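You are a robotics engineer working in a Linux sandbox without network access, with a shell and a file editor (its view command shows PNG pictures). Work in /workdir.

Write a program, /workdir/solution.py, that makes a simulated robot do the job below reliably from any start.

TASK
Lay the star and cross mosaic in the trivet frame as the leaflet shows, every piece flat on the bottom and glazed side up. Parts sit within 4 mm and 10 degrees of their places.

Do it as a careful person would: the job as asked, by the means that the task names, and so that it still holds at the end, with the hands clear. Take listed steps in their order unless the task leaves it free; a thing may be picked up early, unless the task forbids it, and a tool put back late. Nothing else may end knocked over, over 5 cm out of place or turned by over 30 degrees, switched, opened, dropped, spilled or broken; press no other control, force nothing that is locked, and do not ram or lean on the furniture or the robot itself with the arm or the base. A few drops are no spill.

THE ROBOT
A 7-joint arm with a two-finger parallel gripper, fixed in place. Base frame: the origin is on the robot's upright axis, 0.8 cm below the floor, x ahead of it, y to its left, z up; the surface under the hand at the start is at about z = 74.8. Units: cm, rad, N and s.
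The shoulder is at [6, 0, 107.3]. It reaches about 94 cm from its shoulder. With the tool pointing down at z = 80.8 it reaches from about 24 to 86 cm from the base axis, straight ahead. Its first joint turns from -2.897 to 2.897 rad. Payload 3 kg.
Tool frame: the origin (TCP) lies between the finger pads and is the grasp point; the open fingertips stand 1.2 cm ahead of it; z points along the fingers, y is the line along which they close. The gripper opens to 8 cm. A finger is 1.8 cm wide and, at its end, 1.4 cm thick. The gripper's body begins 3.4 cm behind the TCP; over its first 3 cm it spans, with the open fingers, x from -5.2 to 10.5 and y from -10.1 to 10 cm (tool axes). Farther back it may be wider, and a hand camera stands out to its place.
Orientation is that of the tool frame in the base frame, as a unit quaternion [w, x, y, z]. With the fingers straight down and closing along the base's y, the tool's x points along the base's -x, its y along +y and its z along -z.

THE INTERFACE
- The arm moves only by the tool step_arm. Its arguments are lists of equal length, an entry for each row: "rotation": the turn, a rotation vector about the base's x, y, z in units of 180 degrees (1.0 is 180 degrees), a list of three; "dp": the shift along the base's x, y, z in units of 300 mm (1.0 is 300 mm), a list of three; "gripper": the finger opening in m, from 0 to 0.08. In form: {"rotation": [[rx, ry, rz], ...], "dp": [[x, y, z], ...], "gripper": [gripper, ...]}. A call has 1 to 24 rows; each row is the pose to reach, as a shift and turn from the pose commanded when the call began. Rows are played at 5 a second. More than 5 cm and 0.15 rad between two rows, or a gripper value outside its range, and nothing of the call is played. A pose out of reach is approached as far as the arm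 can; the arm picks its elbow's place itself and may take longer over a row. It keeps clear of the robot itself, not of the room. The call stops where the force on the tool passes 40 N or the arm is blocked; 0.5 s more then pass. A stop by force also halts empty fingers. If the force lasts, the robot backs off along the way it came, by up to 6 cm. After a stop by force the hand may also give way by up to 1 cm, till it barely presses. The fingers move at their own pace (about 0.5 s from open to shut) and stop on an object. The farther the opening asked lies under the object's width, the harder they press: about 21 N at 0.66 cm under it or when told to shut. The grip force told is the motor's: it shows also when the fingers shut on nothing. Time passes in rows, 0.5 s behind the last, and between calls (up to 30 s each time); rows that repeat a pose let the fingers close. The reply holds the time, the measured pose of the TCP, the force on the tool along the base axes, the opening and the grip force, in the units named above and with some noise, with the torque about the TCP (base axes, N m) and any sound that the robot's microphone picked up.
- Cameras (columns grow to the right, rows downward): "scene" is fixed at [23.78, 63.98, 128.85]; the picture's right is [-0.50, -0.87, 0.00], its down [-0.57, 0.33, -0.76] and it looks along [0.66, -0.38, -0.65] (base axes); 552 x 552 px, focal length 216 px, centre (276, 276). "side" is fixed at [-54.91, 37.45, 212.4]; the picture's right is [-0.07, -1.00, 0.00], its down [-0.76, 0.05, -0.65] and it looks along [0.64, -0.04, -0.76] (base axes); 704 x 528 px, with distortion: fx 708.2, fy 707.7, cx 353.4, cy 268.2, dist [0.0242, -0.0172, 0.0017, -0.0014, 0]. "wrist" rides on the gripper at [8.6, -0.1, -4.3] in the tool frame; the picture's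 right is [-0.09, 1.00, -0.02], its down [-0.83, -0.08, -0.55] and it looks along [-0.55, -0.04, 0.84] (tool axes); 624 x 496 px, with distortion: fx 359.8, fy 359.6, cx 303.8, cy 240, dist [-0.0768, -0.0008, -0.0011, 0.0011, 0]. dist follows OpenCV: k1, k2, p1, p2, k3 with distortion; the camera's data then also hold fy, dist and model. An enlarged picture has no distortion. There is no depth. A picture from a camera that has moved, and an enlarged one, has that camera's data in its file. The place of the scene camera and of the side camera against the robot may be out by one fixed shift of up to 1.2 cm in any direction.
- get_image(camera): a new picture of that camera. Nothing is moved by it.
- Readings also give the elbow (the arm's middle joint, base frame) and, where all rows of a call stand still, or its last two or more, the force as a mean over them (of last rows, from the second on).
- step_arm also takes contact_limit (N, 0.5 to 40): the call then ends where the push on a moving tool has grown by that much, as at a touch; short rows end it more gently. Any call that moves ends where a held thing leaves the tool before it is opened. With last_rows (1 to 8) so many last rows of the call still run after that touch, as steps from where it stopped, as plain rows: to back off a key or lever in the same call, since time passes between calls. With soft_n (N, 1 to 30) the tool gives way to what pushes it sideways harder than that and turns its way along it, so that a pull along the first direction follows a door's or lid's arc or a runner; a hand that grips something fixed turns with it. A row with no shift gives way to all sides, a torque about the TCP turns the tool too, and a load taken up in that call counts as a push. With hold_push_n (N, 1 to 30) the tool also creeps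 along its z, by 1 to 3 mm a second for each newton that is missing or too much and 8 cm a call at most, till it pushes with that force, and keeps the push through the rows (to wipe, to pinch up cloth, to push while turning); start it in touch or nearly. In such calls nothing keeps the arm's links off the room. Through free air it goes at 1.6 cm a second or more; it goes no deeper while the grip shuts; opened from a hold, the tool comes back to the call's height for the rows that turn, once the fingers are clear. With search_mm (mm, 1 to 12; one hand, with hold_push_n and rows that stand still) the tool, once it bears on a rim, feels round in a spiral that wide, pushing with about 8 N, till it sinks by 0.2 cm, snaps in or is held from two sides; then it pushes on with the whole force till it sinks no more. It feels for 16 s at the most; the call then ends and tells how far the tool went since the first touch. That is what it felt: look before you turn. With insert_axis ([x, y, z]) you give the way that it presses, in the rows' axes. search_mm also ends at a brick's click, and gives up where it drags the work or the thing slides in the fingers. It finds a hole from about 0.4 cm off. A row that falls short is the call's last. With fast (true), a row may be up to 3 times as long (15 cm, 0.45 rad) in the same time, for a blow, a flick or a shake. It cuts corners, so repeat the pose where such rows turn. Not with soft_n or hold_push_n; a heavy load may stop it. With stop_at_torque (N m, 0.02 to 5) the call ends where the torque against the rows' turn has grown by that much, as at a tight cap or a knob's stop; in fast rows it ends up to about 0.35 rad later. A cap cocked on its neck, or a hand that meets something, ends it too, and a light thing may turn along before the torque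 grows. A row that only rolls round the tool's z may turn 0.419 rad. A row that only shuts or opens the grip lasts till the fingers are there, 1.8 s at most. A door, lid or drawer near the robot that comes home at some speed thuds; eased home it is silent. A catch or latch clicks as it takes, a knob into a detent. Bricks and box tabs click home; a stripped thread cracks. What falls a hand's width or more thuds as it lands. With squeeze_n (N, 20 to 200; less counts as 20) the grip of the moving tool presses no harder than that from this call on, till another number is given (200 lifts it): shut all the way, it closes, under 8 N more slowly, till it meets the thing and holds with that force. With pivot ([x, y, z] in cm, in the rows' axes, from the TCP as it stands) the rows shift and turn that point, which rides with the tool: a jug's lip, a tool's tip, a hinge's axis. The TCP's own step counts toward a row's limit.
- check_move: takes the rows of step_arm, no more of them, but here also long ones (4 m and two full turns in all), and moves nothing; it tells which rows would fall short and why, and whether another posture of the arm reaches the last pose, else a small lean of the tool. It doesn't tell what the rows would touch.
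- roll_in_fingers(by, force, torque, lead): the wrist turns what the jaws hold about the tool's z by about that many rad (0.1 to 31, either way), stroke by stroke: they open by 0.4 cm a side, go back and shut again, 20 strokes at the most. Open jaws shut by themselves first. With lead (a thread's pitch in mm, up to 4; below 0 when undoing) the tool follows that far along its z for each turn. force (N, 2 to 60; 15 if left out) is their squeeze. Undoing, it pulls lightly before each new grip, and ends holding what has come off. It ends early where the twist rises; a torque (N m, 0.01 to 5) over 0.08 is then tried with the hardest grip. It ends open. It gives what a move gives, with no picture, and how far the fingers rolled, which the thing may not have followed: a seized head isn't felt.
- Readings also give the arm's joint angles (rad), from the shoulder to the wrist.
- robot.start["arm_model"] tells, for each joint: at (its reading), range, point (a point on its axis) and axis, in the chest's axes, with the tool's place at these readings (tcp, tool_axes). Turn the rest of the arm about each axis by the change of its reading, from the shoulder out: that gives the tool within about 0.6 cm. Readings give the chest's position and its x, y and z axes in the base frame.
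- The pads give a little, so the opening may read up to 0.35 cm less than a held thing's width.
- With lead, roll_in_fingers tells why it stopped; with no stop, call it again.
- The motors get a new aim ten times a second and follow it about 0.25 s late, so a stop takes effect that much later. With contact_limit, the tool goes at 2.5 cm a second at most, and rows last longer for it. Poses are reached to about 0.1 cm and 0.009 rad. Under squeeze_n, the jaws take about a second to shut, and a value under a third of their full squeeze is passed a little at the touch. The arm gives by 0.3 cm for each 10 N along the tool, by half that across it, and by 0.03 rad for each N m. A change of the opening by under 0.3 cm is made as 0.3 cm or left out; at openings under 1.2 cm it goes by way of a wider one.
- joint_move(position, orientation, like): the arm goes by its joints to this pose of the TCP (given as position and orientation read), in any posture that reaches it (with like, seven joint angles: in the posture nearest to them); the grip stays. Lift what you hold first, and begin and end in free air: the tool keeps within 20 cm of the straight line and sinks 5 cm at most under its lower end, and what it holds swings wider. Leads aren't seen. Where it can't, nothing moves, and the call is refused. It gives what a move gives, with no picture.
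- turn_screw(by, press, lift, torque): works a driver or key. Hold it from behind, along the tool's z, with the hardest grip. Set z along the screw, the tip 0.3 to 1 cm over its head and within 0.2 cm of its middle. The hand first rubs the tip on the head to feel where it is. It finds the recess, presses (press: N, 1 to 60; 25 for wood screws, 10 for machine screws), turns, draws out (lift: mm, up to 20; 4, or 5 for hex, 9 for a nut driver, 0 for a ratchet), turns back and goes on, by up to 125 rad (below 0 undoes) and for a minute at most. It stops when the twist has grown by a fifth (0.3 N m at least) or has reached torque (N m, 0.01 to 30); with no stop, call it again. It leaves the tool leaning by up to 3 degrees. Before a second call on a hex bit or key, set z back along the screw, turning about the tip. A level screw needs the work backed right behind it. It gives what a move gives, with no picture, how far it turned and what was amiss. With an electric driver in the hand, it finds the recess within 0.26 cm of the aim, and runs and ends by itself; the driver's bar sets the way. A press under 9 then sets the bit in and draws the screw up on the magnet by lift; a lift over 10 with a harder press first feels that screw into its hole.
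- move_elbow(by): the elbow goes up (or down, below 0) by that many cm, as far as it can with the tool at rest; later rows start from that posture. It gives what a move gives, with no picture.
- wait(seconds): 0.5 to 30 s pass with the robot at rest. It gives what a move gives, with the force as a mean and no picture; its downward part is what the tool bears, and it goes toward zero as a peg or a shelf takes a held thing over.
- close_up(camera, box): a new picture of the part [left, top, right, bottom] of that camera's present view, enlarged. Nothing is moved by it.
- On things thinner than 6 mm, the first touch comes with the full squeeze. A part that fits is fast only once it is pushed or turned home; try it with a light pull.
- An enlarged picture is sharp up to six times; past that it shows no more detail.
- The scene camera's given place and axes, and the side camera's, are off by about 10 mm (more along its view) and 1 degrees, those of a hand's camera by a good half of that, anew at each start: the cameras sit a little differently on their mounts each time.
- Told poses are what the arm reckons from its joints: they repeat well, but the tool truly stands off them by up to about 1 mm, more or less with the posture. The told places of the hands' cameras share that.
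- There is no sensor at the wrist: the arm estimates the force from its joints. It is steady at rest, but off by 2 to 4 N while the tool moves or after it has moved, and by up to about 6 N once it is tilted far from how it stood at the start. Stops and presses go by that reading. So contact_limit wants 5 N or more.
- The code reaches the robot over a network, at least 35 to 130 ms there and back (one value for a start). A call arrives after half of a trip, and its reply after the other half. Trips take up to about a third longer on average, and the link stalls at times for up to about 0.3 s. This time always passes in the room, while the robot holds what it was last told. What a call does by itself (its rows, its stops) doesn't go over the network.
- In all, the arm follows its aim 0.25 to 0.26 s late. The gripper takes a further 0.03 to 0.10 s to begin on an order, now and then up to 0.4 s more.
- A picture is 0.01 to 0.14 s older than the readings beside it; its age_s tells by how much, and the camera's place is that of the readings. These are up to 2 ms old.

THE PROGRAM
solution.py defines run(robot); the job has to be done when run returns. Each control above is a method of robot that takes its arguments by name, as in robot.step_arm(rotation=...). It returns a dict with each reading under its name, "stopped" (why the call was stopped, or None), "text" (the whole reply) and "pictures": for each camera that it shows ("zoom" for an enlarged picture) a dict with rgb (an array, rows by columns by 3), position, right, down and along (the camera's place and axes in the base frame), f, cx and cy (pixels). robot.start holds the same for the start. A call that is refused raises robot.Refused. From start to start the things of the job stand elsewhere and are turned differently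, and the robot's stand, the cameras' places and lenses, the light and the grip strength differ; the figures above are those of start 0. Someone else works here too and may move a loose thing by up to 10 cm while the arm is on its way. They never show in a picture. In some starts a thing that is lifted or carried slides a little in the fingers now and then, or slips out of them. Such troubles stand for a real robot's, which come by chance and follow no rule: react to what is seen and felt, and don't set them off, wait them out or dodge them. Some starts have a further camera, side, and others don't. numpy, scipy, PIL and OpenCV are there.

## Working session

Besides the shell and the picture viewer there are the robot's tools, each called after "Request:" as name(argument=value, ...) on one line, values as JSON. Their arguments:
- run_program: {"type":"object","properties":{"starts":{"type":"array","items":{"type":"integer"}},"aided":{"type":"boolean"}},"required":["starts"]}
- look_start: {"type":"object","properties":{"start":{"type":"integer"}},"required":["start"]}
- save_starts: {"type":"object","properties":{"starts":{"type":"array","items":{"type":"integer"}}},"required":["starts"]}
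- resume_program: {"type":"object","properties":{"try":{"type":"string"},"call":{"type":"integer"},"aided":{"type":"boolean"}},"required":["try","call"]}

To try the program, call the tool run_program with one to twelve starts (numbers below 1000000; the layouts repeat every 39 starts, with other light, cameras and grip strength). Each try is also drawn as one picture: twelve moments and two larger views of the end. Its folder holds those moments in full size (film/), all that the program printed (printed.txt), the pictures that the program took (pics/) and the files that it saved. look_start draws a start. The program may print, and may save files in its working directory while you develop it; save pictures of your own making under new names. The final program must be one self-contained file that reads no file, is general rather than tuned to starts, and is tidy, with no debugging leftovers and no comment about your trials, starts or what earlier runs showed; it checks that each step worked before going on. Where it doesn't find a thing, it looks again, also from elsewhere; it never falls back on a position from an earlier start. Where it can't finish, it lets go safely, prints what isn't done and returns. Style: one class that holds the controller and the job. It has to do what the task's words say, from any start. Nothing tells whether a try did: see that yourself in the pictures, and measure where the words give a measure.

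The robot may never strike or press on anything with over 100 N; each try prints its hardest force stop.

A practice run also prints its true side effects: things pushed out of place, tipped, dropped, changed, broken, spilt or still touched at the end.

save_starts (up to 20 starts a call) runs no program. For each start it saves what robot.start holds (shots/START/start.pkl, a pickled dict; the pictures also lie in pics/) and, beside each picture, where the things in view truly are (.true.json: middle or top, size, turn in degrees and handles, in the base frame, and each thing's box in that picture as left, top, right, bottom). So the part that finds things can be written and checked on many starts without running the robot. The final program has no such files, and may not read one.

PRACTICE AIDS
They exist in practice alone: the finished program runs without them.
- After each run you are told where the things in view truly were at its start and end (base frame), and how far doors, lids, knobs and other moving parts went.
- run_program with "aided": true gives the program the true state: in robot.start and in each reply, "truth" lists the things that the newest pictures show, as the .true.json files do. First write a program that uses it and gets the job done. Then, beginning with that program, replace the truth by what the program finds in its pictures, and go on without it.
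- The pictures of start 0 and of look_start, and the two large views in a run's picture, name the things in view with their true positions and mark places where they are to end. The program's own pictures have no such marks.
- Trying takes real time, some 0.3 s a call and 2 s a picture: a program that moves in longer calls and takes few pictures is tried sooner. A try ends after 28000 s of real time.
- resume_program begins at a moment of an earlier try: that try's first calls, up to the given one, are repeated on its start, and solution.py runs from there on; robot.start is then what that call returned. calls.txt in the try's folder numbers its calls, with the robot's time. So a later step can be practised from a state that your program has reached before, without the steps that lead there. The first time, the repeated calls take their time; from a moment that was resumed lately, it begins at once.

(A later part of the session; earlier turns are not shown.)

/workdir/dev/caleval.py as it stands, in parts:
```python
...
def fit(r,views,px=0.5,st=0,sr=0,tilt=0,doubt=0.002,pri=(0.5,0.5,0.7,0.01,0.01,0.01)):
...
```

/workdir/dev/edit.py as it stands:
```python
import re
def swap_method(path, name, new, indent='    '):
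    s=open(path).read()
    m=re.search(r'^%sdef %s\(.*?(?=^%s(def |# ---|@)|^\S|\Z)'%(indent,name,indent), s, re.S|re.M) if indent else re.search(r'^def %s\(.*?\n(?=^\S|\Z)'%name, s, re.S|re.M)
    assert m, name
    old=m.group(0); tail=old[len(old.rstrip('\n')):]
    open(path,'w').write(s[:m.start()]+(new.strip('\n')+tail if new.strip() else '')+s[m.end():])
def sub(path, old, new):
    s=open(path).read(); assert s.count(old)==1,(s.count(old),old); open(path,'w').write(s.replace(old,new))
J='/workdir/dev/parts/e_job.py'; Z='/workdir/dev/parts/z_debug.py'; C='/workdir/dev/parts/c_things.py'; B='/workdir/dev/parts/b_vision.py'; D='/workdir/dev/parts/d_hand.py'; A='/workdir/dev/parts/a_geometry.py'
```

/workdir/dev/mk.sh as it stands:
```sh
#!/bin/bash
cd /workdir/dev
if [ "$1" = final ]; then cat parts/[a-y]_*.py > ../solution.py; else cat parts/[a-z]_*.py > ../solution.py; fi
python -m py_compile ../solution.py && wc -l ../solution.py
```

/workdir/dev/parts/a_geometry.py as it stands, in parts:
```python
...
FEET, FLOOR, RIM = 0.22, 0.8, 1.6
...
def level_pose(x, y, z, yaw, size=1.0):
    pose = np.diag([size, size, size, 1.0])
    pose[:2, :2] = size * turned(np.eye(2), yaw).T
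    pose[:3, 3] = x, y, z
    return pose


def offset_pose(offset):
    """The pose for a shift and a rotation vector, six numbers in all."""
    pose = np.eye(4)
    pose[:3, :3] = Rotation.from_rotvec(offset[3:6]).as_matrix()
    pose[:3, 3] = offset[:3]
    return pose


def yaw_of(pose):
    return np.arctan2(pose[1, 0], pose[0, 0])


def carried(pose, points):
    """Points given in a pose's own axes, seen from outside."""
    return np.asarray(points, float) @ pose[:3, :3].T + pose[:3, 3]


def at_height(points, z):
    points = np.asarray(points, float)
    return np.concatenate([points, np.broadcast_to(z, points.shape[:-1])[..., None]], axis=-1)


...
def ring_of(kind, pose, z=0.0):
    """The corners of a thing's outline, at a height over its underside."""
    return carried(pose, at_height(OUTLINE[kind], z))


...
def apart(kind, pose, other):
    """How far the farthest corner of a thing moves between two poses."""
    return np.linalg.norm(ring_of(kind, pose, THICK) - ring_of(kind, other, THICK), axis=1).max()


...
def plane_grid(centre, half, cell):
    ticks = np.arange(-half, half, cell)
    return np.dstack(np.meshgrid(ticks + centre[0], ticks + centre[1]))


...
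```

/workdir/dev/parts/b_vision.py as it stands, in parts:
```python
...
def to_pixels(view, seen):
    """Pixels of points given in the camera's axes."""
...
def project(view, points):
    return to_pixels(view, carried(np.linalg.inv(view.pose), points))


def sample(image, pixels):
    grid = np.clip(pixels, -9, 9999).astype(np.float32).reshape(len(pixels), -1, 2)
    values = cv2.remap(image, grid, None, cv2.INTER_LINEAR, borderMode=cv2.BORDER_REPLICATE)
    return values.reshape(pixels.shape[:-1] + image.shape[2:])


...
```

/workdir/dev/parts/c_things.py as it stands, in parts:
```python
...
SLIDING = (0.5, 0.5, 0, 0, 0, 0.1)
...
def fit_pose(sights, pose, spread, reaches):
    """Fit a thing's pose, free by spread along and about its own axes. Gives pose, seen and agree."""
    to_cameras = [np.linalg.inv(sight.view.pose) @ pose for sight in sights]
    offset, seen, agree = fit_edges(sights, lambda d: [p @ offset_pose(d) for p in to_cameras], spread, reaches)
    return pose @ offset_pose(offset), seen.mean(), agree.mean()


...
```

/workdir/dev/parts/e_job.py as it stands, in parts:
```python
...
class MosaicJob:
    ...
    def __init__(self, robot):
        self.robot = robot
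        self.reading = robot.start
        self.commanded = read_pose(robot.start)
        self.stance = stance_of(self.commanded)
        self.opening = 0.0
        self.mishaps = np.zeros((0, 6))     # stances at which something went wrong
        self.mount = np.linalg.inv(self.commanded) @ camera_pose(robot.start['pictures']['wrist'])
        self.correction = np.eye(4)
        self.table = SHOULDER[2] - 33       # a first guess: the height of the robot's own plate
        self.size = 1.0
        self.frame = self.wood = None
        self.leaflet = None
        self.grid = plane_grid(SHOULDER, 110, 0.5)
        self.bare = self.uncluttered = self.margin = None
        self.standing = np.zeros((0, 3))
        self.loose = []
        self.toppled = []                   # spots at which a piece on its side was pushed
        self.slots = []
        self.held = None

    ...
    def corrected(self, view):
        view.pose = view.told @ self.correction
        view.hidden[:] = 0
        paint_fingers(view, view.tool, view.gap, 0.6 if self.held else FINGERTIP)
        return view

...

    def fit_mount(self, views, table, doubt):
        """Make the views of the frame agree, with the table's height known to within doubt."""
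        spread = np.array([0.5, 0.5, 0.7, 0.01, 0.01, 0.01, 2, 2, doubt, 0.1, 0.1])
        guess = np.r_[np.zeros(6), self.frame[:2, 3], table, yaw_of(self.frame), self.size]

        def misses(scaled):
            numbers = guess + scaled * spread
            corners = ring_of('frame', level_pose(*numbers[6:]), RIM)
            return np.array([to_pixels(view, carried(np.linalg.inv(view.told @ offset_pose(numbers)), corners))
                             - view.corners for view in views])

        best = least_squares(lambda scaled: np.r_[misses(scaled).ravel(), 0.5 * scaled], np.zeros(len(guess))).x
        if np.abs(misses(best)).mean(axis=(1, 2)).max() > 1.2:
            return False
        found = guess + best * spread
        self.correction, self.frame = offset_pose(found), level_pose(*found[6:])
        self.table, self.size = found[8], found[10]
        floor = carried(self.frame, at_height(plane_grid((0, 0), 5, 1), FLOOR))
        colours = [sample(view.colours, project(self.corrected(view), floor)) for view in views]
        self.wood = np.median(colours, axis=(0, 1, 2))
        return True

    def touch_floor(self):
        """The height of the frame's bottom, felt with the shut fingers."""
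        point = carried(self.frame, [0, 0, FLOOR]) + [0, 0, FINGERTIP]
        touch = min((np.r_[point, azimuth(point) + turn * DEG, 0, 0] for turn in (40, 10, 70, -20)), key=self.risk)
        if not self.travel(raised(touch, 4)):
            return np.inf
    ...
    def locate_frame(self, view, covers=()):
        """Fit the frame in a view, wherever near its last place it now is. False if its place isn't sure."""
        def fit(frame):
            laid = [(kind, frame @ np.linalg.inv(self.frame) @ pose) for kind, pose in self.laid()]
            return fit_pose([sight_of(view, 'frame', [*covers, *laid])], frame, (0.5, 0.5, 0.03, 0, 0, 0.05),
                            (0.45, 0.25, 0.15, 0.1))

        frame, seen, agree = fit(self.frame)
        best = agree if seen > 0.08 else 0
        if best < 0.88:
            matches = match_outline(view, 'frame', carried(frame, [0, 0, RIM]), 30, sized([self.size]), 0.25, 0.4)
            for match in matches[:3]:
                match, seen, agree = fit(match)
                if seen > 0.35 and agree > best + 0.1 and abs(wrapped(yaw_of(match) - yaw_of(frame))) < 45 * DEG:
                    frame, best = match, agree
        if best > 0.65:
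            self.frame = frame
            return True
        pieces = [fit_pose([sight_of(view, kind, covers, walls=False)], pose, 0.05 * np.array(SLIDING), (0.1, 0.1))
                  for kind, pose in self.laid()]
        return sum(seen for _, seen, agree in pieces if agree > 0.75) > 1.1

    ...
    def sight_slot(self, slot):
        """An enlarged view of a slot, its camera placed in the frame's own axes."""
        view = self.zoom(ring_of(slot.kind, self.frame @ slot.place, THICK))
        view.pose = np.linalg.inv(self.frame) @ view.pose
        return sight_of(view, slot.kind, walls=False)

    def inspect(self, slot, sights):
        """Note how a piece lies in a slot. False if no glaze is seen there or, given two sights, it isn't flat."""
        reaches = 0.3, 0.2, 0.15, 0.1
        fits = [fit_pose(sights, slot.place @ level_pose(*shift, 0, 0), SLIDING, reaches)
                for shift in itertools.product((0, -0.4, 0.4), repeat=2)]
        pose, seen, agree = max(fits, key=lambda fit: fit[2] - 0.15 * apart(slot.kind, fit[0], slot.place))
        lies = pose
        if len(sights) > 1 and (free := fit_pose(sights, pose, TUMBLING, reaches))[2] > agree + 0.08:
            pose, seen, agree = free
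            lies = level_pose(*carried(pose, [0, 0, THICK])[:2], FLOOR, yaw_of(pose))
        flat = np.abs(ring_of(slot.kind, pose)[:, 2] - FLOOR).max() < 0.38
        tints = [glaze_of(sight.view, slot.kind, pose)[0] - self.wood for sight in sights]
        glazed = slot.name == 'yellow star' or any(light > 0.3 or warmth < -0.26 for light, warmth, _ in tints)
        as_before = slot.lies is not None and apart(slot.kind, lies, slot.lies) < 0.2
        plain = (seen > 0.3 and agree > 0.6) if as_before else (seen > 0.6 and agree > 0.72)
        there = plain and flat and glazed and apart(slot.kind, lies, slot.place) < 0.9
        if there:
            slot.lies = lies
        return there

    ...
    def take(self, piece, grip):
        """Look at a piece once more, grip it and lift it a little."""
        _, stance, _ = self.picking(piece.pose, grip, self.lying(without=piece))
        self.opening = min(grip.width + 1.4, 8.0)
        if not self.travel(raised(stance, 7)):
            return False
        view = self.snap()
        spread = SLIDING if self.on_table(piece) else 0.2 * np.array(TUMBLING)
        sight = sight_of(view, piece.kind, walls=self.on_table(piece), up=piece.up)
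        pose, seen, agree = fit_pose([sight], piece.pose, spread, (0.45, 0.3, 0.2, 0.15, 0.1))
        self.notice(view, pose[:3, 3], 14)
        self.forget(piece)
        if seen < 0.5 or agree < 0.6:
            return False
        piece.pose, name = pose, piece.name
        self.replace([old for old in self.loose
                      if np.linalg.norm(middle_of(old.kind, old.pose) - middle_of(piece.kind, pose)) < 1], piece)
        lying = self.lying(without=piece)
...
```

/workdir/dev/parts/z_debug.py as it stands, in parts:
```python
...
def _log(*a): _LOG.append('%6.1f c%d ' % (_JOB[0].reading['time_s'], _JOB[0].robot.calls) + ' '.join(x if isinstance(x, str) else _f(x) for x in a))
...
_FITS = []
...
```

```bash
cd /workdir && cat dev/parts/c_things.py dev/parts/d_hand.py; cat dev/flow.sh
```

```text
# ---------------------------------------------------------------------------- things in pictures
SLIDING = (0.5, 0.5, 0, 0, 0, 0.1)
TUMBLING = (0.5, 0.5, 0.5, 0.2, 0.2, 0.15)


def fit_pose(sights, pose, spread, reaches):
    """Fit a thing's pose, free by spread along and about its own axes. Gives pose, seen and agree."""
    to_cameras = [np.linalg.inv(sight.view.pose) @ pose for sight in sights]
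    offset, seen, agree = fit_edges(sights, lambda d: [p @ offset_pose(d) for p in to_cameras], spread, reaches)
    return pose @ offset_pose(offset), seen.mean(), agree.mean()


def glaze_of(view, kind, pose):
    """A piece's colour, how uneven that is, and how it differs from what lies round it."""
    points, normals = along_outline(OUTLINE[kind], 0.2, 0.3)
    inside, outside = (sample(view.colours, project(view, carried(pose, at_height(points + side * normals, THICK))))
                       for side in (-0.33, 0.33))
    colour = np.median(inside, axis=0)
    return (colour, np.percentile(np.linalg.norm(inside - colour, axis=1), 70),
            np.percentile(np.linalg.norm(outside - colour, axis=1), 20))


def name_by_glaze(kind, tint):
    """What a piece of this kind is, given its colour less the table's; None if it can't be one."""
    brightness, warmth, green = tint
    if kind == 'star':
        return 'yellow star' if warmth > 0.08 else 'blue star'
    fits = {'cross': warmth < -0.05 and green > 0.05,
            'edge': brightness > 0 and abs(warmth) < 0.3 and abs(green) < 0.18,
            'corner': green > 0.08 + 0.6 * abs(warmth + 0.08) - 0.02}[kind]
    return kind if fits else None


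def loose_piece(name, pose, up='glaze', vivid=0.0):
    """A piece with its glaze, foot or wall up; vivid tells how sure its name is."""
    return SimpleNamespace(kind=name.split()[-1], name=name, pose=pose, up=up, vivid=vivid, grip=None)


def piece_at(view, kind, pose, ground):
    """The piece that a view shows at a pose, if its colour fits."""
    tint = glaze_of(view, kind, pose)[0] - ground
    name = name_by_glaze(kind, tint)
    return name and loose_piece(name, pose, vivid=abs(tint[1] - 0.08))


def find_pieces(view, kind, centre, half, size, table_colour):
    """The pieces of a kind that lie flat on the table, within half of a point on it."""
    pieces = []
    for pose in match_outline(view, kind, centre + [0, 0, THICK * size], half, sized([size]), 0.16, 0.45)[:150]:
        ground = table_colour(view, pose[:2, 3])
        if piece_at(view, kind, pose, ground):
            pose, seen, agree = fit_pose([sight_of(view, kind)], pose, SLIDING, (0.3, 0.2, 0.15))
            _, uneven, contrast = glaze_of(view, kind, pose)
            if seen > 0.85 and agree > (0.7 if contrast > 2 * uneven + 0.08 else 0.88):
                pieces.append(piece_at(view, kind, pose, ground))
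    return [piece for piece in pieces if piece]


def find_tumbled(views, kind, centre, half, size, ground):
    """The pieces of a kind round a point, at any height and tilt, best first. The first view is a steep one."""
    shapes = sized([size])
    shapes += [offset_pose([0, 0, 0, *turned([35 * DEG, 0], axis * DEG), 0]) @ shapes[0] for axis in (0, 45, 90, 135)]
    sights = [sight_of(view, kind, walls=False) for view in views]
    matches = [pose for pose in match_outline(views[0], kind, centre, half, shapes, 0.14, 0.4)[:200]
               if piece_at(views[0], kind, pose, ground)]
    mirror = np.diag([1, 1, -1, 1])
    found = []
    for match in matches[:12]:
        top = middle_of(kind, match)
        other_way = level_pose(0, 0, 2 * top[2], 0) @ mirror @ match @ level_pose(0, 0, 2 * THICK, 0) @ mirror
        ray = (views[0].pose[:3, 3] - top) / (views[0].pose[2, 3] - top[2])
        fits = [fit_pose(sights, level_pose(*(rise * ray), 0) @ pose, TUMBLING, (0.45, 0.35, 0.25, 0.15))
                for rise in (-1, 0, 1) for pose in (match, other_way)[:1 + (apart(kind, match, other_way) > 0.1)]]
        pose, seen, agree = fit_pose(sights, max(fits, key=lambda fit: fit[2])[0], TUMBLING, (0.4, 0.25, 0.15, 0.1))
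        if seen > 0.6 and agree > 0.72:
            found.append((agree, piece_at(views[0], kind, pose, ground)))
    return [piece for _, piece in sorted(found, key=lambda fit: -fit[0]) if piece]


def find_clay(views, grounds, grid, z, allowed):
    """The points of the largest patch, of a small piece's size, that is warmer than the ground in all views."""
    warmth = np.array([shown * (colours - ground)[..., 1]
                       for view, ground in zip(views, grounds) for colours, shown in [from_above(view, grid, z)]])
    clay = allowed & (warmth.min(axis=0) > 0.1) & (warmth.max(axis=0) > 0.3)
    labels, count = ndimage.label(ndimage.binary_opening(clay, np.ones((3, 3))))
    patches = [grid[labels == label + 1] for label in range(count)]
    cell = np.linalg.norm(grid[0, 1] - grid[0, 0])
    return max((patch for patch in patches if 1.2 < len(patch) * cell ** 2 < 12), key=len, default=None)


# The leaflet's sheet in its own measure: 90 wide, 64 high, from the top left.
SHEET = np.array([90, 64])
SHEET_LEAN = 30 * DEG
SHEET_STARS = {(-1, 1): (74.4, 43.6), (1, 1): (80.9, 43.6), (-1, -1): (74.4, 50.1), (1, -1): (80.9, 50.1)}
SHEET_STAR_STEPS = [(85.1, 9.2), (20.2, 37.4)]


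def sheet_sketch():
    """How dark and how colourful the leaflet is, whatever the colours of its stars."""
    sketch = np.zeros((640, 900, 2), np.float32)
    trivet = np.array([(70, 140), (215, 163), (183, 290), (125, 280), (113, 333), (80, 327), (92, 275), (38, 265)])
    for shift, tone in [((0, 0), (0.9, 0.7)), ((218, 0), (0.3, 0.3)), ((432, 0), (0.3, 0.3)),
                        ((648, 0), (0.5, 0.5)), ((0, 284), (0.5, 0.5)), ((432, 252), (1.0, 0.8))]:
        cv2.fillPoly(sketch, [trivet + shift], tone)
    for left, top, right, bottom, tone in [(30, 14, 755, 54, (0.5, 0)), (236, 415, 450, 627, (0.5, 0.6)),
                                           (700, 392, 853, 545, (1.0, 0.8)), (762, 545, 795, 614, (0.9, 0.7)),
                                           (674, 352, 875, 376, (0.4, 0))]:
        cv2.rectangle(sketch, (left, top), (right, bottom), tone, -1)
    for step in range(6):
        left, top = 22 + 216 * (step % 4), 68 + 282 * (step // 4)
        cv2.rectangle(sketch, (left, top), (left + 26, top + 48), (0.9, 0), -1)
        cv2.circle(sketch, (left + 181, top + 24), 22, (0.2, 0.1) if step == 2 else (0.8, 0.8), -1)
    return cv2.resize(sketch, tuple(SHEET), interpolation=cv2.INTER_AREA)


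def on_sheet(stand, z, spots):
    """Base points of spots on the leaflet. Its stand is the middle of its foot, yaw and width."""
    x, y, yaw, width = stand
    across, up = np.moveaxis((np.asarray(spots) - SHEET * [0.5, 1]) * [1, -1] * width / SHEET[0], -1, 0)
    return carried(level_pose(x, y, z, yaw), np.stack([across, up * np.sin(SHEET_LEAN), up * np.cos(SHEET_LEAN)], -1))


def find_leaflet(view, z):
    """The stand at which a leaflet on the table at height z fits a view best, and how well."""
    colourful = np.linalg.norm(view.colours[..., 1:] - np.median(view.colours[..., 1:], axis=(0, 1)), axis=2)
    tones = np.dstack([-view.colours[..., 0], colourful]).astype(np.float32)
    sketch = sheet_sketch()
    spots = np.dstack(np.meshgrid(np.arange(SHEET[0]), np.arange(SHEET[1]))) + 0.5

    def matcher(every):
        picture = cv2.GaussianBlur(tones, (0, 0), every * view.focal[0] / 280)
        wanted = cv2.GaussianBlur(sketch, (0, 0), 0.4 * every)[2:-1:every, 2:-1:every]
        wanted = wanted - wanted.mean(axis=(0, 1))

        def mismatch(stand):
            got = sample(picture, project(view, on_sheet(stand, z, spots[2:-1:every, 2:-1:every])))
            got -= got.mean(axis=(0, 1))
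            return -float((got * wanted).sum() / np.sqrt(((got ** 2 + 0.003).sum()) * (wanted ** 2).sum()))
        return mismatch

    def polished(mismatch, stand):
        simplex = stand + np.vstack([np.zeros(4), np.diag([1.5, 1.5, 0.08, 2])])
        return minimize(mismatch, stand, method='Nelder-Mead',
                        options={'initial_simplex': simplex, 'xatol': 0.02, 'fatol': 1e-4})

    heading = np.arctan2(view.pose[1, 2], view.pose[0, 2])
    stands = [np.array([*(view.pose[:2, 3] + turned([ahead, aside], heading)), heading + (turn - 90) * DEG, 43])
              for ahead in range(18, 70, 4) for aside in range(-30, 31, 3) for turn in (-36, -12, 12, 36)]
    rough = matcher(4)
    best = min((polished(rough, stand) for stand in sorted(stands, key=rough)[:8]), key=lambda r: r.fun)
    best = polished(matcher(1), best.x)
    return best.x, -best.fun


def read_stars(view, stand, z):
    """The star that the leaflet shows in each quarter of the frame, and the order of their steps."""
    def name_at(spot):
        patch = project(view, on_sheet(stand, z, plane_grid(spot, 1.3, 0.5)))
        warmth = np.median(sample(view.colours, patch)[..., 1]) - paper
        return 'yellow star' if warmth > 0.3 else 'blue star' if warmth < -0.3 else None

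    title = project(view, on_sheet(stand, z, np.linspace((3, 3), (87, 3), 80)))
    paper = np.median(sample(view.colours, title)[:, 1])
    return {quarter: name_at(spot) for quarter, spot in SHEET_STARS.items()}, [name_at(s) for s in SHEET_STAR_STEPS]


def map_table(views, grid, z, frame):
    """Which cells of a grid are bare table in some view, and which lie within the table's edges."""
    ring = carried(frame, at_height(along_outline(OUTLINE['frame'] * 1.35, 0.5)[0], 0))
    round_frame = [sample(view.colours, pixels)[in_sight(view.hidden, pixels)]
                   for view in views for pixels in [project(view, ring)]]
    colour = np.median(np.vstack(round_frame), axis=0)
    bare = np.zeros(grid.shape[:2], bool)
    shown = bare.copy()
    for view in views:
        colours, seen = from_above(view, grid, z)
        tint = cv2.medianBlur(colours, 3) - colour
        seen &= np.linalg.norm(grid - view.pose[:2, 3], axis=2) < 1.4 * (view.pose[2, 3] - z)
        rough = ndimage.morphological_gradient(tint[..., 0], 3) > 0.16
        bare |= ndimage.binary_opening(seen & ~rough & (tint[..., 0] > -0.6)
                                       & (np.linalg.norm(tint[..., 1:], axis=2) < 0.12), np.ones((3, 3)))
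        shown |= seen
    labels, _ = ndimage.label(bare)
    near_frame = bare & (np.linalg.norm(grid - frame[:2, 3], axis=2) < 16)
    bare = labels == np.bincount(labels[near_frame], minlength=1).argmax()
    top = np.zeros(bare.shape, np.uint8)
    cv2.fillConvexPoly(top, cv2.convexHull(cv2.findNonZero(bare.astype(np.uint8))), 1)
    return bare, shown & (top > 0)


# ---------------------------------------------------------------------------- the hand
SHOULDER = np.array([6.0, 0.0, 107.3])
FLANGE, FINGERTIP = 20.7, 1.24     # behind and ahead of the TCP
FINGER_HALF_WIDTH = 0.9
FINGER_THICK = 1.45
# The rail, the box at its back, the camera, the wrist and the fingers, as boxes in the tool's axes.
HAND = np.array([[(-2.6, -10.4, -12.5), (2.6, 10.4, -3.4)], [(-5.3, -2.0, -9.0), (0.0, 2.0, -3.4)],
                 [(0.0, -2.8, -10.0), (11.6, 2.8, -3.2)], [(-7.5, -8.0, -30.0), (6.0, 8.0, -10.0)],
                 [(-1.0, -2.5, -3.4), (1.0, 2.5, FINGERTIP)]])
BODY = HAND[:3]
BODY_CORNERS = np.array([corner for box in BODY for corner in itertools.product(*box.T)])


def azimuth(point):
    return np.arctan2(point[1] - SHOULDER[1], point[0] - SHOULDER[0])


def round_shoulder(radius, angle):
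    return SHOULDER[:2] + turned([radius, 0], angle)


def tool_pose(stance):
    """At yaw 0 the hand's camera is on the robot's side; a lean above 0 lowers it."""
    pose = level_pose(*stance[:3], 0)
    pose[:3, :3] = Rotation.from_euler('ZXY', [stance[3], stance[5], np.pi - stance[4]]).as_matrix()
    return pose


def stance_of(pose):
    """The stance for a tool pose, its yaw counted from the middle of the wrist's range."""
    middle = azimuth(pose[:3, 3]) + 45 * DEG
    yaw = middle + wrapped(np.arctan2(-pose[0, 1], pose[1, 1]) - middle)
    return np.array([*pose[:3, 3], yaw, np.arctan2(-pose[2, 0], -pose[2, 2]), np.arcsin(pose[2, 1])])


def stance_with(spot, point, angles):
    """The stance with these angles that brings a spot of the tool to a point."""
    return np.r_[point - carried(tool_pose(np.r_[0, 0, 0, angles]), spot), angles]


def holding(pose, grip):
    """The stance at which a piece in this grip has the given pose."""
    return stance_of(pose @ np.linalg.inv(grip.held))


def raised(stance, by):
    return stance + [0, 0, by, 0, 0, 0]


def read_pose(reading):
    pose = np.eye(4)
    pose[:3, :3] = Rotation.from_quat(np.roll(reading['orientation'], -1)).as_matrix()
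    pose[:3, 3] = reading['position']
    return pose


def strain(stance):
    """A cost for coming near either end of the arm's reach or of the wrist's range; 100 beyond."""
    pointing = tool_pose(stance)[:3, 2]
    flange = stance[:3] - FLANGE * pointing - SHOULDER
    stretch = np.hypot(flange @ pointing, np.linalg.norm(np.cross(flange, pointing)) - 8.8)
    twist = abs(stance[3] - azimuth(stance) - 45 * DEG) / DEG
    beyond = not 18 < stretch < 71.2 or twist > 160 or np.linalg.norm(stance[:2]) < 26
    return 100 * beyond + max(stretch - 69.5, 0) + max(30 - stretch, 0) ** 2 / 12 + max(twist - 140, 0) / 10


def room(boxes, stance, points):
    """The least distance from points to boxes that ride on the tool; below 0 inside."""
    seen = carried(np.linalg.inv(tool_pose(stance)), points)[:, None]
    beyond = np.maximum(boxes[:, 0] - seen, seen - boxes[:, 1])
    distances = np.linalg.norm(np.maximum(beyond, 0), axis=2) + np.minimum(beyond.max(axis=2), 0)
    return distances.min(initial=99)


def crowding(distance, wanted, least):
    """A cost for having less room than wanted; 100 more under the least."""
    return 100 * (distance < least) + 8 * max((wanted - distance) / (wanted - least), 0) ** 2


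def finger_boxes(narrow, wide):
    """The space that the fingers sweep between two openings."""
    inner, outer = narrow / 2, wide / 2 + FINGER_THICK
    return np.array([[(-FINGER_HALF_WIDTH, low, -3.4), (FINGER_HALF_WIDTH, high, FINGERTIP)]
                     for low, high in ((inner, outer), (-outer, -inner))])


def grips_of(kind, size):
    """The ways to hold a piece by the upper part of its walls.

    Each gives the piece's pose in the tool, the width, a cost, and whether it can stand the piece on its side.
    """
    leg = (JOINT + ARM) / 2
    # A place, the tool's yaw, a cost, and the way in which the fingers keep off the piece's other arm.
    places = {'corner': [((ARM, leg), 0, 0, (1, 0)), ((leg, ARM), 90, 0, (0, 1)),
                         ((ARM, leg), 180, 5, (1, 0)), ((leg, ARM), 270, 5, (0, 1))],
              'edge': [((0, ARM), 90, 0, (0, 1)), ((0, ARM), 270, 3, (0, 1)),
                       ((0, (JOINT + TIP) / 2), 0, 0.5, (0, 0)), ((0, (JOINT + TIP) / 2), 180, 0.5, (0, 0))],
              'star': [((0, 0), 22.5 + 45 * k, 0, (0, 0)) for k in range(8)],
              'cross': [((0, 0), 45 + 90 * k, 0, (0, 0)) for k in range(4)]}[kind]
    outline = along_outline(OUTLINE[kind], 0.02)[0] * size
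    depth = 0.78 * size if SYMMETRY[kind] > 1 else 0.55
    grips = []
    for (place, yaw, cost, way), lean in itertools.product(places, np.array([0, 10, 20, -10, -20, -28, -35]) * DEG):
        height = max(THICK * size - depth, 0.22 + FINGER_HALF_WIDTH * abs(np.sin(lean)))
        outward = turned([1, 0], yaw * DEG) @ way
        over_arm = max(lean * outward, 0)
        off = 0.22 + FINGER_HALF_WIDTH / np.cos(over_arm) + (THICK * size - height) * np.tan(over_arm)
        spot = np.multiply(place, size) + np.multiply(way, off)
        along, across = turned(outline - spot, -yaw * DEG).T
        tool = tool_pose(stance_with([0, 0, FINGERTIP], np.r_[spot, height], [yaw * DEG, lean, 0]))
        grips.append(SimpleNamespace(held=np.linalg.inv(tool) @ level_pose(0, 0, 0, 0, size),
                                     width=np.ptp(across[np.abs(along) < FINGER_HALF_WIDTH]),
                                     cost=cost + 4 * abs(lean) + 25 * lean ** 2,
                                     turns=lean > 15 * DEG and outward < -0.5))
    return grips


def paint_fingers(view, tool, gap, length):
    """Mark in a view what the fingers hide, down to this length ahead of the TCP."""
    for side in (-1, 1):
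        tip, root = (carried(tool, [(x * half, side * (gap / 2 + y * thick), z)
                                    for x, y in ((-1, 0), (1, 0), (1, 1), (-1, 1))])
                     for half, thick, z in ((FINGER_HALF_WIDTH, FINGER_THICK, length), (1.1, 3.0, -3.6)))
        paint_solid(view.hidden, view, tip, root, round(view.focal[0] / 100))


#!/bin/bash
for d in runs/$1_start*; do r=$(basename $d); echo -n "== $r "; W=400 dev/brief.sh $r | sed -n '/ survey /,$p' | awk '{ if ($3=="!!") { if ($4=="INJECT") printf "\n  %s INJECT %s %s: ", $1,$5,$NF; else printf "%s ", ($0 ~ /left the tool/ ? "SLIPOUT" : "stop") } else if ($3=="take"||$3=="lay"||$3=="lower") printf "%s%s ", $3, ($0 ~ /-> True/ ? "" : "-F"); else if ($3=="survey") printf "survey%s ", $6; else if ($3!="notice_tumbled" && $3!="resting_place" && $3!="SCORE" && $3!="note_mishap") printf "%s ", $3 }' | sed 's/take lay /. /g; s/review look_for/RL/g; s/roomier_place slide/SHOVE/g'; echo; done
```

```bash
cd /workdir && cat dev/parts/z_debug.py; cat dev/ends.py; head -3 dev/ends035.txt; cat dev/pattern.py
```

```text
# ======================= debugging tail
import pickle, time, traceback, functools, resource
_LOG = []; _PICS = []; _JOB = [None]
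np.set_printoptions(precision=2, suppress=True, linewidth=250)
def _f(a):
    if isinstance(a, np.ndarray) and a.shape == (4, 4):
        return 'P(%.2f %.2f %.2f y%.1f t%.1f)' % (*a[:3, 3], yaw_of(a) / DEG, np.degrees(np.arccos(min(1, abs(a[2, 2]) / np.linalg.norm(a[:3, 2])))))
    if isinstance(a, np.ndarray) and a.shape == (6,) and a[2] > 50: return 'S(%.2f %.2f %.2f y%.1f l%.1f r%.1f)' % (*a[:3], *(a[3:] / DEG))
    if isinstance(a, SimpleNamespace):
        if hasattr(a, 'colours'): return 'view%d' % getattr(a, 'n', -1)
        return '<' + ' '.join(_f(v) for k, v in vars(a).items() if k in ('name', 'pose', 'place', 'width', 'cost', 'held', 'up')) + '>'
    if isinstance(a, (list, tuple)): return '[' + ', '.join(_f(x) for x in a[:13]) + ']'
    if isinstance(a, (float, np.floating)): return '%.2f' % a
    return str(a)[:60].replace('\n', '')
def _log(*a): _LOG.append('%6.1f c%d ' % (_JOB[0].reading['time_s'], _JOB[0].robot.calls) + ' '.join(x if isinstance(x, str) else _f(x) for x in a))
def _wrap(name, after=None, args=True):
    if not hasattr(MosaicJob, name): return
    old = getattr(MosaicJob, name)
    def new(self, *a, **k):
        r = old(self, *a, **k)
        _log(name, *(a if args else ()), '->', r, *(after(self, *a) if after else ()))
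        return r
    setattr(MosaicJob, name, new)
for _n in 'unwind turn_over tip_over topple plan take lay put_down search touch_floor resting_place roomier_place slide review look_for view_frame note_mishap'.split(): _wrap(_n)
_wrap('find_frame', lambda s: (s.frame, s.size)); _wrap('read_leaflet', lambda s: (s.leaflet, [x.name for x in s.slots[8:12]]))
_wrap('fit_mount', lambda s, *a: (len(a[0]), s.correction, s.frame, '%.4f' % s.size), False)
_wrap('survey', lambda s: (len(s.loose), ''.join(sorted(p.name[:2] for p in s.loose)), [p.vivid for p in s.loose if p.kind == 'star'], len(s.standing)))
_wrap('notice_tumbled', lambda s, v, k, c: ([p for p in s.loose if p.kind == k],))
_wrap('set_fingers'); _wrap('measure_held', lambda s: (s.held.grip.held, max(f[2][0] for f in _FITS[-30:]), _FITS[-30][2]) if s.held else ())
_wrap('locate_frame', lambda s, *a: (s.frame,), False)
_wrap('lower', lambda s, g, d: ('off mm', 10 * (np.array(s.reading['position']) - raised(g, d)[:3])))
_FITS = []
_insp = MosaicJob.inspect
def _i(self, slot, sights):
    r = _insp(self, slot, sights); f = max(_FITS[-8 - len(sights):], key=lambda f: f[2].mean())
    dz = np.abs(ring_of(slot.kind, offset_pose(f[0] / 10))[:, 2]).max()
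    _log('inspect', slot.name, str(next(i for i, x in enumerate(_JOB[0].slots) if x is slot)), [s.view for s in sights], 'RES', 'P' if r else 'None' if slot.lies is not None or len(sights) == 1 else 'Pempty', 'dz', dz, 'FIT', *f, 'off', _JOB[0].off_by(slot) if r else 0)
    return r
MosaicJob.inspect = _i
_play = MosaicJob.play
def _p(self, st, **k):
    r = _play(self, st, **k)
    if not r: _log('!! STOP', st[-1], 'at', self.stance, str(self.reading['stopped']), self.reading['force'], str([v for x, v in self.reading.items() if 'reach' in x]))
    else: _log('   move', st[-1], 'err', 10 * (np.array(self.reading['position']) - st[-1][:3]), (stance_of(read_pose(self.reading)) - st[-1])[3:] / DEG, 'gap', self.reading['finger_gap'], 'F', self.reading['force'], 'j', self.reading['joint angles'])
    return r
MosaicJob.play = _p
_mv = make_view
def make_view(picture, correction):
    v = _mv(picture, correction); v.picture = picture; return v
_snap = MosaicJob.view_of
def _s(self, *a, **k):
    v = _snap(self, *a, **k); v.n = len(_PICS); cv2.imwrite('v%03d.png' % v.n, v.picture['rgb'][..., ::-1])
    _PICS.append(dict(picture={k: x for k, x in v.picture.items() if k != 'rgb'}, call=self.robot.calls, correction=self.correction, tool=v.tool, gap=v.gap, frame=self.frame, size=self.size, table=self.table, laid=self.laid(), t=self.reading['time_s'], truth=self.robot.truth,
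                      held=(self.held.kind, self.held.grip.held) if self.held else None)); _log('   snap', v)
    return v
MosaicJob.view_of = _s
_fe = fit_edges
def fit_edges(sights, *a):
    r = _fe(sights, *a)
    who = [f.name for f in traceback.extract_stack(limit=5)]
    _FITS.append((r[0] * 10, r[1], r[2]))
    if not {'find_pieces', 'find_tumbled', 'inspect'} & set(who) and 'measure_held' not in who: _log('   fit', sights[0].kind, r[0] * 10, r[1], r[2])
    return r
class _Spy:
    def __init__(self, robot): self.r = robot; self.start = robot.start; self.Refused = robot.Refused; self.truth = None; self.calls = 0
    def __getattr__(self, name):
        def call(**k):
            try: r = getattr(self.r, name)(**k); self.calls += 1
            except self.Refused as e: _log('!! REFUSED', name, str(e)); raise
            if name in ('get_image', 'close_up'): self.truth = r.get('truth')
            if name in ('move_elbow', 'joint_move'): _log('   ' + name, r['joint angles'])
            if any('sound' in x or 'heard' in x for x in r): _log('!! SOUND', str({x: v for x, v in r.items() if 'sound' in x or 'heard' in x}))
            return r
        return call
def _things(T): return T['things'] if isinstance(T, dict) else T
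def _score(job, robot):
    T = _things(robot.get_image(camera='wrist')['truth'])
    t = [t for t in T if t['name'] == 'trivet frame'][0]; s = job.size; y = t['yaw'] * DEG
    F = level_pose(*(np.array(t['centre'][:2]) + turned([0, 3.5 * s], y)), t['foot_top_z'][0], y, s); out = []
    for slot in job.slots:
        P = F @ slot.place; want = carried(P, [*{'edge': (0, 1.58), 'corner': (1.53, 1.53)}.get(slot.kind, (0, 0)), THICK / 2])
        c = [t for t in T if t['name'] == slot.kind + ' piece']
        if not c: out.append((999, 0, 0)); continue
        t = min(c, key=lambda t: np.linalg.norm(t['centre'] - want))
        out.append((10 * np.linalg.norm((t['centre'] - want)[:2]), 10 * abs(t['centre'][2] - want[2]), abs(wrapped(t['yaw'] * DEG - yaw_of(P), 2 * np.pi / SYMMETRY[slot.kind])) / DEG))
    _log('SCORE', str(np.round(out, 1).tolist())); print('worst mm/dz/deg', np.max(out, axis=0).round(1))
def run(robot):
    job = _JOB[0] = MosaicJob(_Spy(robot)); t0 = time.process_time()
    try:
        job.run()
        if 'truth' in robot.start and not job.empty_slots(): _score(job, robot)
    except Exception:
        _LOG.append('!! ' + traceback.format_exc()); print(traceback.format_exc()[-400:])
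    open('log.txt', 'w').write('\n'.join(_LOG) + '\n')
    state = {k: v for k, v in vars(job).items() if k not in ('robot', 'reading')}
    pickle.dump((_PICS, state), open('log.pkl', 'wb'))
    print('cpu %.0f pics %d stops %d MB %d' % (time.process_time() - t0, len(_PICS), sum('!!' in l for l in _LOG), resource.getrusage(0).ru_maxrss / 1024))
# ends.py RUNPREFIX: true end errors from dev/endsNNN.txt, and leaflet beside mosaic -> dev/m.png
import sys, json, glob
sys.path.insert(0,'/workdir')
from solution import *
R=sys.argv[1]; ims=[]
def things(T): return T['things'] if isinstance(T,dict) else T
for line in open(f'/workdir/dev/ends{R}.txt'):
    w=line.split(); st=w[0]; items=[(w[i],np.array(w[i+1:i+5],float)) for i in range(1,len(w),5)]
    t=[t for f in glob.glob(f'/workdir/shots/{st}/pics/*.true.json') for t in things(json.load(open(f))) if t['name']=='trivet frame'][0]
    s=t['size'][1]/22.4; f=items[0][1]; y=f[3]*DEG
    F=level_pose(*(f[:2]+turned([0,3.5*s],y)),f[2]-0.8*s,y,s); q=np.arange(4)*90*DEG
    slots=[('c','corner',turned([-PITCH,-PITCH],a),a) for a in q]+[('e','edge',turned([0,-PITCH],a),a) for a in q]+[('s','star',turned([3.2,3.2],a),0) for a in q]+[('x','cross',(0,0),0)]
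    out=[]
    for k,kind,spot,a in slots:
        P=F@level_pose(*spot,FLOOR,a); want=carried(P,[*{'edge':(0,1.58),'corner':(1.53,1.53)}.get(kind,(0,0)),THICK/2])
        v=min((v for kk,v in items if kk==k),key=lambda v:np.linalg.norm(v[:3]-want))
        out.append((10*np.linalg.norm((v[:3]-want)[:2]),10*abs(v[2]-want[2]),abs(wrapped(v[3]*DEG-yaw_of(P),2*np.pi/SYMMETRY[kind]))/DEG))
    print(st,'scale %.3f'%s,'worst mm/dz/deg',np.max(out,axis=0).round(1))
    pics=sorted(glob.glob(f'/workdir/runs/{R}_start{st}/pics/*_wrist.png'),key=lambda p:int(p.split('/')[-1].split('_')[0]))
    def load(p):
        d=json.load(open(p[:-4]+'.json')); d['rgb']=cv2.imread(p)[...,::-1]; return d
    early=[load(p) for p in pics[1:8]]; d=max(early,key=lambda d:d['along'][2]); v=make_view(d,np.eye(4))
    stand,_=find_leaflet(v,F[2,3]); g=np.dstack(np.meshgrid(np.linspace(0,90,338),np.linspace(0,64,240)))
    a=sample(np.ascontiguousarray(d['rgb']),project(v,on_sheet(stand,F[2,3],g)))
    d=load(pics[-1]); v=make_view(d,np.eye(4)); g=np.dstack(np.meshgrid(np.linspace(-8.5,8.5,174),np.linspace(8.5,-15,240)))
    b=sample(np.ascontiguousarray(d['rgb']),project(v,carried(F,at_height(g,2))))
    im=np.hstack([a,b])[...,::-1].copy(); cv2.putText(im,st,(342,230),0,0.6,(0,0,255),2); ims.append(im)
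while len(ims)%3: ims.append(0*ims[0])
cv2.imwrite('/workdir/dev/m.png',np.vstack([np.hstack(ims[i:i+3]) for i in range(0,len(ims),3)]))
100 F 46.5 35.4 73.9 -40 c 48.2 44.2 74.5 -131 e 51.6 41.4 74.5 140 s 52.9 38.2 74.5 -175 c 49.1 31.6 74.5 50 e 52.1 35.0 74.5 50 s 48.3 42.1 74.5 4 c 55.1 38.4 74.5 139 e 45.7 34.4 74.5 -40 s 44.4 37.6 74.5 -40 c 42.1 37.4 74.5 -41 e 45.3 40.8 74.5 -131 s 49.0 33.8 74.5 -131 x 48.6 38.0 74.5 49
101 F 63.3 33.1 75.7 -147 c 71.7 28.9 76.3 123 e 62.6 34.2 76.3 -147 s 64.2 26.1 76.3 -12 c 63.8 23.9 76.3 34 e 61.3 27.7 76.3 -57 s 60.9 31.2 76.3 -102 c 66.4 36.9 76.3 -147 e 69.0 32.9 76.3 123 s 66.0 34.6 76.3 33 c 58.6 31.7 76.3 -56 e 67.7 26.4 76.3 33 s 69.3 29.4 76.3 -12 x 65.0 30.3 76.3 123
102 F 53.3 34.4 74.1 151 c 49.5 38.1 74.7 -119 e 49.0 26.6 74.7 -29 s 56.0 32.5 74.7 -74 c 58.3 33.2 74.7 151 e 53.9 35.6 74.7 151 s 52.7 26.5 74.7 16 c 44.4 29.1 74.7 -28 e 47.1 33.6 74.7 -119 s 46.9 29.8 74.7 -164 c 53.5 24.2 74.7 60 e 55.7 28.5 74.7 61 s 50.2 35.7 74.7 151 x 51.4 31.1 74.7 151
import sys,glob,re
for d in sorted(glob.glob(f'/workdir/runs/{sys.argv[1]}_start*')):
    L=[l.split() for l in open(d+'/calls.txt')]
    s=''.join({'step_arm':'.','wait':'w','get_image':'I','close_up':'z','move_elbow':'e','joint_move':'J'}[l[3]] for l in L)
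    print(d.split('/')[-1],'stop-then-move at',[(m.start()+1,L[m.start()][1]) for m in re.finditer(r'(?<!J)w\.',s)],'joint moves',s.count('J'),'reviews',len(re.findall('z{13}',s))//2)
    if len(sys.argv)>2 and d.endswith(tuple(sys.argv[2:])): print(re.sub(r'\.+',lambda m:str(len(m.group())),s.replace('wI','I').replace('wz','Z').replace('z'*13,'[R]')))
```

```bash
cd /workdir && cat > /tmp/e1.py <<'EOF'
exec(open('/workdir/dev/edit.py').read())
swap_method(J,'fit_mount','''
    def fit_mount(self, views, table, doubt):
        """Make the views of the frame agree, with the table's height known to within doubt.

        Unknown are the mount's error, the frame's place, size and tilt, and the arm's error in each view.
        """
        spread = np.r_[0.5, 0.5, 0.7, 0.01, 0.01, 0.01, 2, 2, doubt, 0.1, 0.1, 0.002, 0.002, ARM_ERROR * len(views)]
        guess = np.r_[np.zeros(6), self.frame[:2, 3], table, yaw_of(self.frame), self.size, 0 * spread[11:]]

        def misses(scaled):
            mount, frame, tilt, *errors = np.split(guess + scaled * spread, [6, 11, *range(13, len(spread), 6)])
            corners = ring_of('frame', level_pose(*frame) @ offset_pose([0, 0, 0, *tilt, 0]), RIM)
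            cameras = [view.told @ offset_pose(error) @ offset_pose(mount) for view, error in zip(views, errors)]
            return np.ravel([to_pixels(view, carried(np.linalg.inv(camera), corners)) - view.corners
                             for view, camera in zip(views, cameras)])

        best = least_squares(lambda scaled: np.r_[misses(scaled) / 0.2, scaled], 0 * spread, max_nfev=8).x
        if np.abs(best[11:]).max() > 5 or np.abs(misses(best)).mean() > 0.5:
            return False
        found = guess + best * spread
        self.correction, self.frame = offset_pose(found), level_pose(*found[6:11])
        self.table, self.size = found[8], found[10]
        floor = carried(self.frame, at_height(plane_grid((0, 0), 5, 1), FLOOR))
        colours = [sample(view.colours, project(self.corrected(view), floor)) for view in views]
        self.wood = np.median(colours, axis=(0, 1, 2))
        return True
''')
sub(D,"FINGER_THICK = 1.45\n","FINGER_THICK = 1.45\nARM_ERROR = 3 * (0.03,) + 3 * (0.002,)     # by about this shift and turn the hand stands off its told pose\n")
sub(J,"        self.frame = self.wood = None\n","        self.frame = self.wood = None\n        self.frame_seen = None              # the frame's pose as the newest view has it, the arm's error included\n")
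sub(J,"frame, (0.5, 0.5, 0.03, 0, 0, 0.05),","frame, (0.5, 0.5, 0.12, 0, 0, 0.05),")
sub(J,"""        if best > 0.65:
            self.frame = frame
            return True
""","""        if best > 0.65:
            self.frame, self.frame_seen = level_pose(*frame[:2, 3], self.table, yaw_of(frame), self.size), frame
            return True
        self.frame_seen = self.frame
""")
sub(J,"        view.pose = np.linalg.inv(self.frame) @ view.pose\n","        view.pose = np.linalg.inv(self.frame_seen) @ view.pose\n")
sub(C,'''def glaze_of(view, kind, pose):''','''def fit_nearby(sights, pose, spread, reaches):
    """As fit_pose, but the best of several beginnings round the pose, since a wall's two edges look alike."""
    fits = [fit_pose(sights, pose @ level_pose(*shift, 0, 0), spread, reaches)
            for shift in itertools.product((0, -0.4, 0.4), repeat=2)]
    return max(fits, key=lambda fit: fit[2] - 0.15 * apart(sights[0].kind, fit[0], pose))


def glaze_of(view, kind, pose):''')
sub(J,"""        fits = [fit_pose(sights, slot.place @ level_pose(*shift, 0, 0), SLIDING, reaches)
                for shift in itertools.product((0, -0.4, 0.4), repeat=2)]
        pose, seen, agree = max(fits, key=lambda fit: fit[2] - 0.15 * apart(slot.kind, fit[0], slot.place))
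""","""        pose, seen, agree = fit_nearby(sights, slot.place, SLIDING, reaches)
""")
sub(J,"pose, seen, agree = fit_pose([sight], piece.pose, spread, (0.45, 0.3, 0.2, 0.15, 0.1))","pose, seen, agree = fit_nearby([sight], piece.pose, spread, (0.45, 0.3, 0.2, 0.15, 0.1))")
sub(Z,"{'find_pieces', 'find_tumbled', 'inspect'}","{'find_pieces', 'find_tumbled', 'inspect', 'fit_nearby'}")
sub(Z,"class _Spy:","""_fn = fit_nearby
def fit_nearby(sights, pose, *a):
    r = _fn(sights, pose, *a)
    if traceback.extract_stack(limit=2)[0].name == 'take': _log('   takefit', sights[0].kind, 10 * apart(sights[0].kind, r[0], pose), r[1], r[2], 'first', _FITS[-9][2])
    return r
class _Spy:""")
EOF
python /tmp/e1.py && dev/mk.sh && awk 'length>120' dev/parts/[a-e]_*.py; cat dev/lib.py | head -40; cat dev/caldata.py; ls dev/cal*.py; tail -30 dev/cal6.py
```

```text
1746 ../solution.py
import glob,pickle,time,json,sys
for _f in sorted(glob.glob('/workdir/dev/parts/[a-y]_*.py')): exec(compile(open(_f).read(),_f,'exec'))
STARTS=[1,3,5,7,12,20,22,28,29,31,36,37]
def load(n): return pickle.load(open(f'/workdir/runs/007_start{n}/log.pkl','rb'))
def pic(o): return list(o['pictures'].values())[0]
def truth(n): return json.load(open(f'/workdir/shots/{n%39}/pics/000_scene.true.json'))['things']
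def true_frame(T):
    t=[t for t in T if t['name']=='trivet frame'][0]; s=t['size'][1]/22.4; y=t['yaw']*DEG
    c=np.array(t['centre'][:2])+turned([0,3.5*s],y); return c[0],c[1],t['foot_top_z'][0],y,s
def true_pieces(T,s):
    out=[]
    for t in T:
        if t['name'].endswith(' piece') and t['name'].split()[0] in OUTLINE:
            k=t['name'].split()[0]; y=t['yaw']*DEG
            c=np.array(t['centre'][:2])-turned(np.array({'edge':(0,1.58),'corner':(1.53,1.53)}.get(k,(0,0)))*s,y); out.append((k,c[0],c[1],y))
    return out
def draw(im,view,kind,pose,k=1,reach=0.1,off=(0,0),sight=None):
    tc=np.linalg.inv(view.pose)@pose; e=find_edges(sight or sight_of(view,kind),tc,reach); px=to_pixels(view,carried(tc,e.points))
    for p,t,w,s in zip(px,e.targets,e.weights,e.shown):
        if w>0.3: cv2.circle(im,tuple(int(v) for v in np.round(((t-off+.5)*k-.5)*16)),16,(0,255,0),-1,16,4)
        if np.abs(p).max()<3000: cv2.circle(im,tuple(int(v) for v in np.round(((p-off+.5)*k-.5)*16)),10,(0,0,255) if s else (255,0,0),-1,16,4)
def sheet(ims,nc,name='/workdir/dev/m.png'):
    ims=list(ims)
    while len(ims)%nc: ims.append(ims[0]*0)
    cv2.imwrite(name,np.vstack([np.hstack(ims[k:k+nc]) for k in range(0,len(ims),nc)]))
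np.set_printoptions(precision=3,suppress=True,linewidth=200)
def calib(n,L,verbose=False):
    F=true_frame(truth(n))
    views=[make_view(pic(o),np.eye(4)) for o in L if o['tag']=='calib']
    loc=[]
    for v in views:
        f=match_outline(v,'frame',F[:2],24,F[2]+1.5,np.arange(0.86,1.17,0.025),0.25,0.3)[0]
        P=lambda d: np.linalg.inv(v.pose)@level_pose(f[1]+d[0],f[2]+d[1],F[2],f[3]+d[2],f[4]+d[3])
        d,seen,ag=fit_edges([sight_of(v,'frame')],lambda d:[P(d)],[1,1,.1,.05],[.6,.4,.25]); loc.append(P(d))
    model=lambda d:[np.linalg.inv(v.told@offset_pose(d[:6]))@level_pose(f[1]+d[6],f[2]+d[7],F[2]+d[8],f[3]+d[9],f[4]+d[10]) for v in views]
    spread=np.array([.5,.5,.5,.01,.01,.01,2,2,.03,.1,.1])
    from scipy.optimize import least_squares
    C=at_height(WELL,RIM)
    d0=least_squares(lambda d:np.r_[np.concatenate([(to_pixels(v,carried(a,C))-to_pixels(v,carried(b,C))).ravel() for v,a,b in zip(views,model(d*spread),loc)]),d],np.zeros(11)).x*spread
    d,seen,ag=fit_edges([sight_of(v,'frame') for v in views],lambda d:model(d0+d),spread,[.25,.2,.15,.15]); d+=d0
exec(open('/workdir/dev/show.py').read())
import re, os
from multiprocessing import Pool
def th(T): return T['things'] if isinstance(T,dict) else T
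def tf(p):
    c=[t for t in th(p['truth'] or []) if t['name']=='trivet frame']; return c[0] if c else None
def one(d):
    run=d.split('/')[-2]
    try:
        P,S=loadrun(run); log=open(f'/workdir/runs/{run}/log.txt').read().split('\n')
        k=[i for i,l in enumerate(log) if 'fit_mount -> True' in l][-1]; n=int(log[k].split()[5])
        idx=[int(re.search(r'view(\d+)',l).group(1)) for l in log[:k] if 'snap view' in l][-5:]
        if n!=5: return None
        touch=float([l for l in log[:k] if 'touch_floor' in l][-1].split()[-1])
        t0=tf(P[idx[-1]]); first=P[idx[-1]+1]; out=[]
        later=[i for i in range(idx[-1]+9,len(P)-1) if P[i]['picture'].get('dist') is not None and np.any(P[i]['picture']['dist'])]
        for i in idx+later:
            p=dict(P[i]); t=tf(p)
            if t is None: continue
            moved=np.linalg.norm(np.subtract(t['centre'],t0['centre']))>0.01 or t['yaw']!=t0['yaw']
            p['correction']=first['correction']; v=vw(p); fr=first['frame'] if i in idx else P[i+1]['frame']
            nxt=P[min(i+2,len(P)-1)]
            cov=p['laid']+nxt['laid']+([(p['held'][0],p['tool']@p['held'][1])] if p['held'] else [])
            if i in idx: cov=[]
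            s=sight_of(v,'frame',cov)
            pose,seen,agree=fit_pose([s],fr,(1,1,1,0.03,0.03,0.1),(0.5,0.3,0.2,0.2))
            if i in idx or (seen>0.3 and agree>0.88):
                e=find_edges(s,np.linalg.inv(v.pose)@pose,0.12)
                out.append(SimpleNamespace(i=i,cal=i in idx,moved=moved,told=v.told,tool=v.tool,focal=v.focal,centre=v.centre,dist=v.dist,seen=seen,agree=agree,held=bool(p['held']),
                    corners=project(v,ring_of('frame',pose,RIM)),incam=np.linalg.inv(v.pose)@pose,edges=e))
        return dict(run=run,views=out,touch=touch,truth=t0,correction=first['correction'],frame=first['frame'],size=first['size'],table=first['table'])
    except Exception as e:
        print(run,repr(e)); return None
if __name__=='__main__':
    cv2.setNumThreads(1)
    R=[r for r in Pool(2).map(one,sorted(glob.glob('/workdir/runs/0*/v004.png'))) if r]
    pickle.dump(R,open('/workdir/dev/caldata.pkl','wb')); print(len(R),[(r['run'][4:].replace('start',''),len(r['views'])) for r in R])
dev/cal111.py
dev/cal2.py
dev/cal3.py
dev/cal4.py
dev/cal5.py
dev/cal6.py
dev/caldata.py
dev/caleval.py
exec(open('/workdir/dev/show.py').read()); exec(open('/workdir/dev/caleval.py').read())
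K=dict(px=0.2,st=0.03,sr=0.002,tilt=0.002); r=R[-1]
P,S=loadrun(r['run'])
C,F,_,_=fit(r,[v for v in r['views'] if v.cal],**K); ims=[]
for i,(x,y,a) in ((18,(45.50,20.35,12.7)),(61,(52.79,51.86,-13.3)),(70,(45.04,20.01,12.8))):
    T=P[i]['truth']; T=T['things'] if isinstance(T,dict) else T
    tp=min([t for t in true_pieces(T,1.013) if t[0]=='corner'],key=lambda t:np.hypot(t[1]-x,t[2]-y)); print('true',np.round(tp[1:3],2),tp[3]/DEG)
    for c,f in ((r['correction'],r['frame']),(C,F)):
        v=vw(P[i]); v.pose=v.told@c; p0=level_pose(x,y,f[2,3],a*DEG,f[2,2]); s=sight_of(v,'corner')
        for sp in (SLIDING,(.5,.5,.1,0,0,.1)):
            p,seen,ag=fit_pose([s],p0,sp,(0.45,0.3,0.2,0.15,0.1)); print(i,p[:3,3].round(2),round(yaw_of(p)/DEG,1),round(ag,2),end=' | ')
        best=max((fit_pose([s],p0@level_pose(*sh,0,0),SLIDING,(0.45,0.3,0.2,0.15,0.1)) for sh in itertools.product((0,-.4,.4),repeat=2)),key=lambda f:f[2]); print('multi',best[0][:3,3].round(2),round(best[2],2))
```

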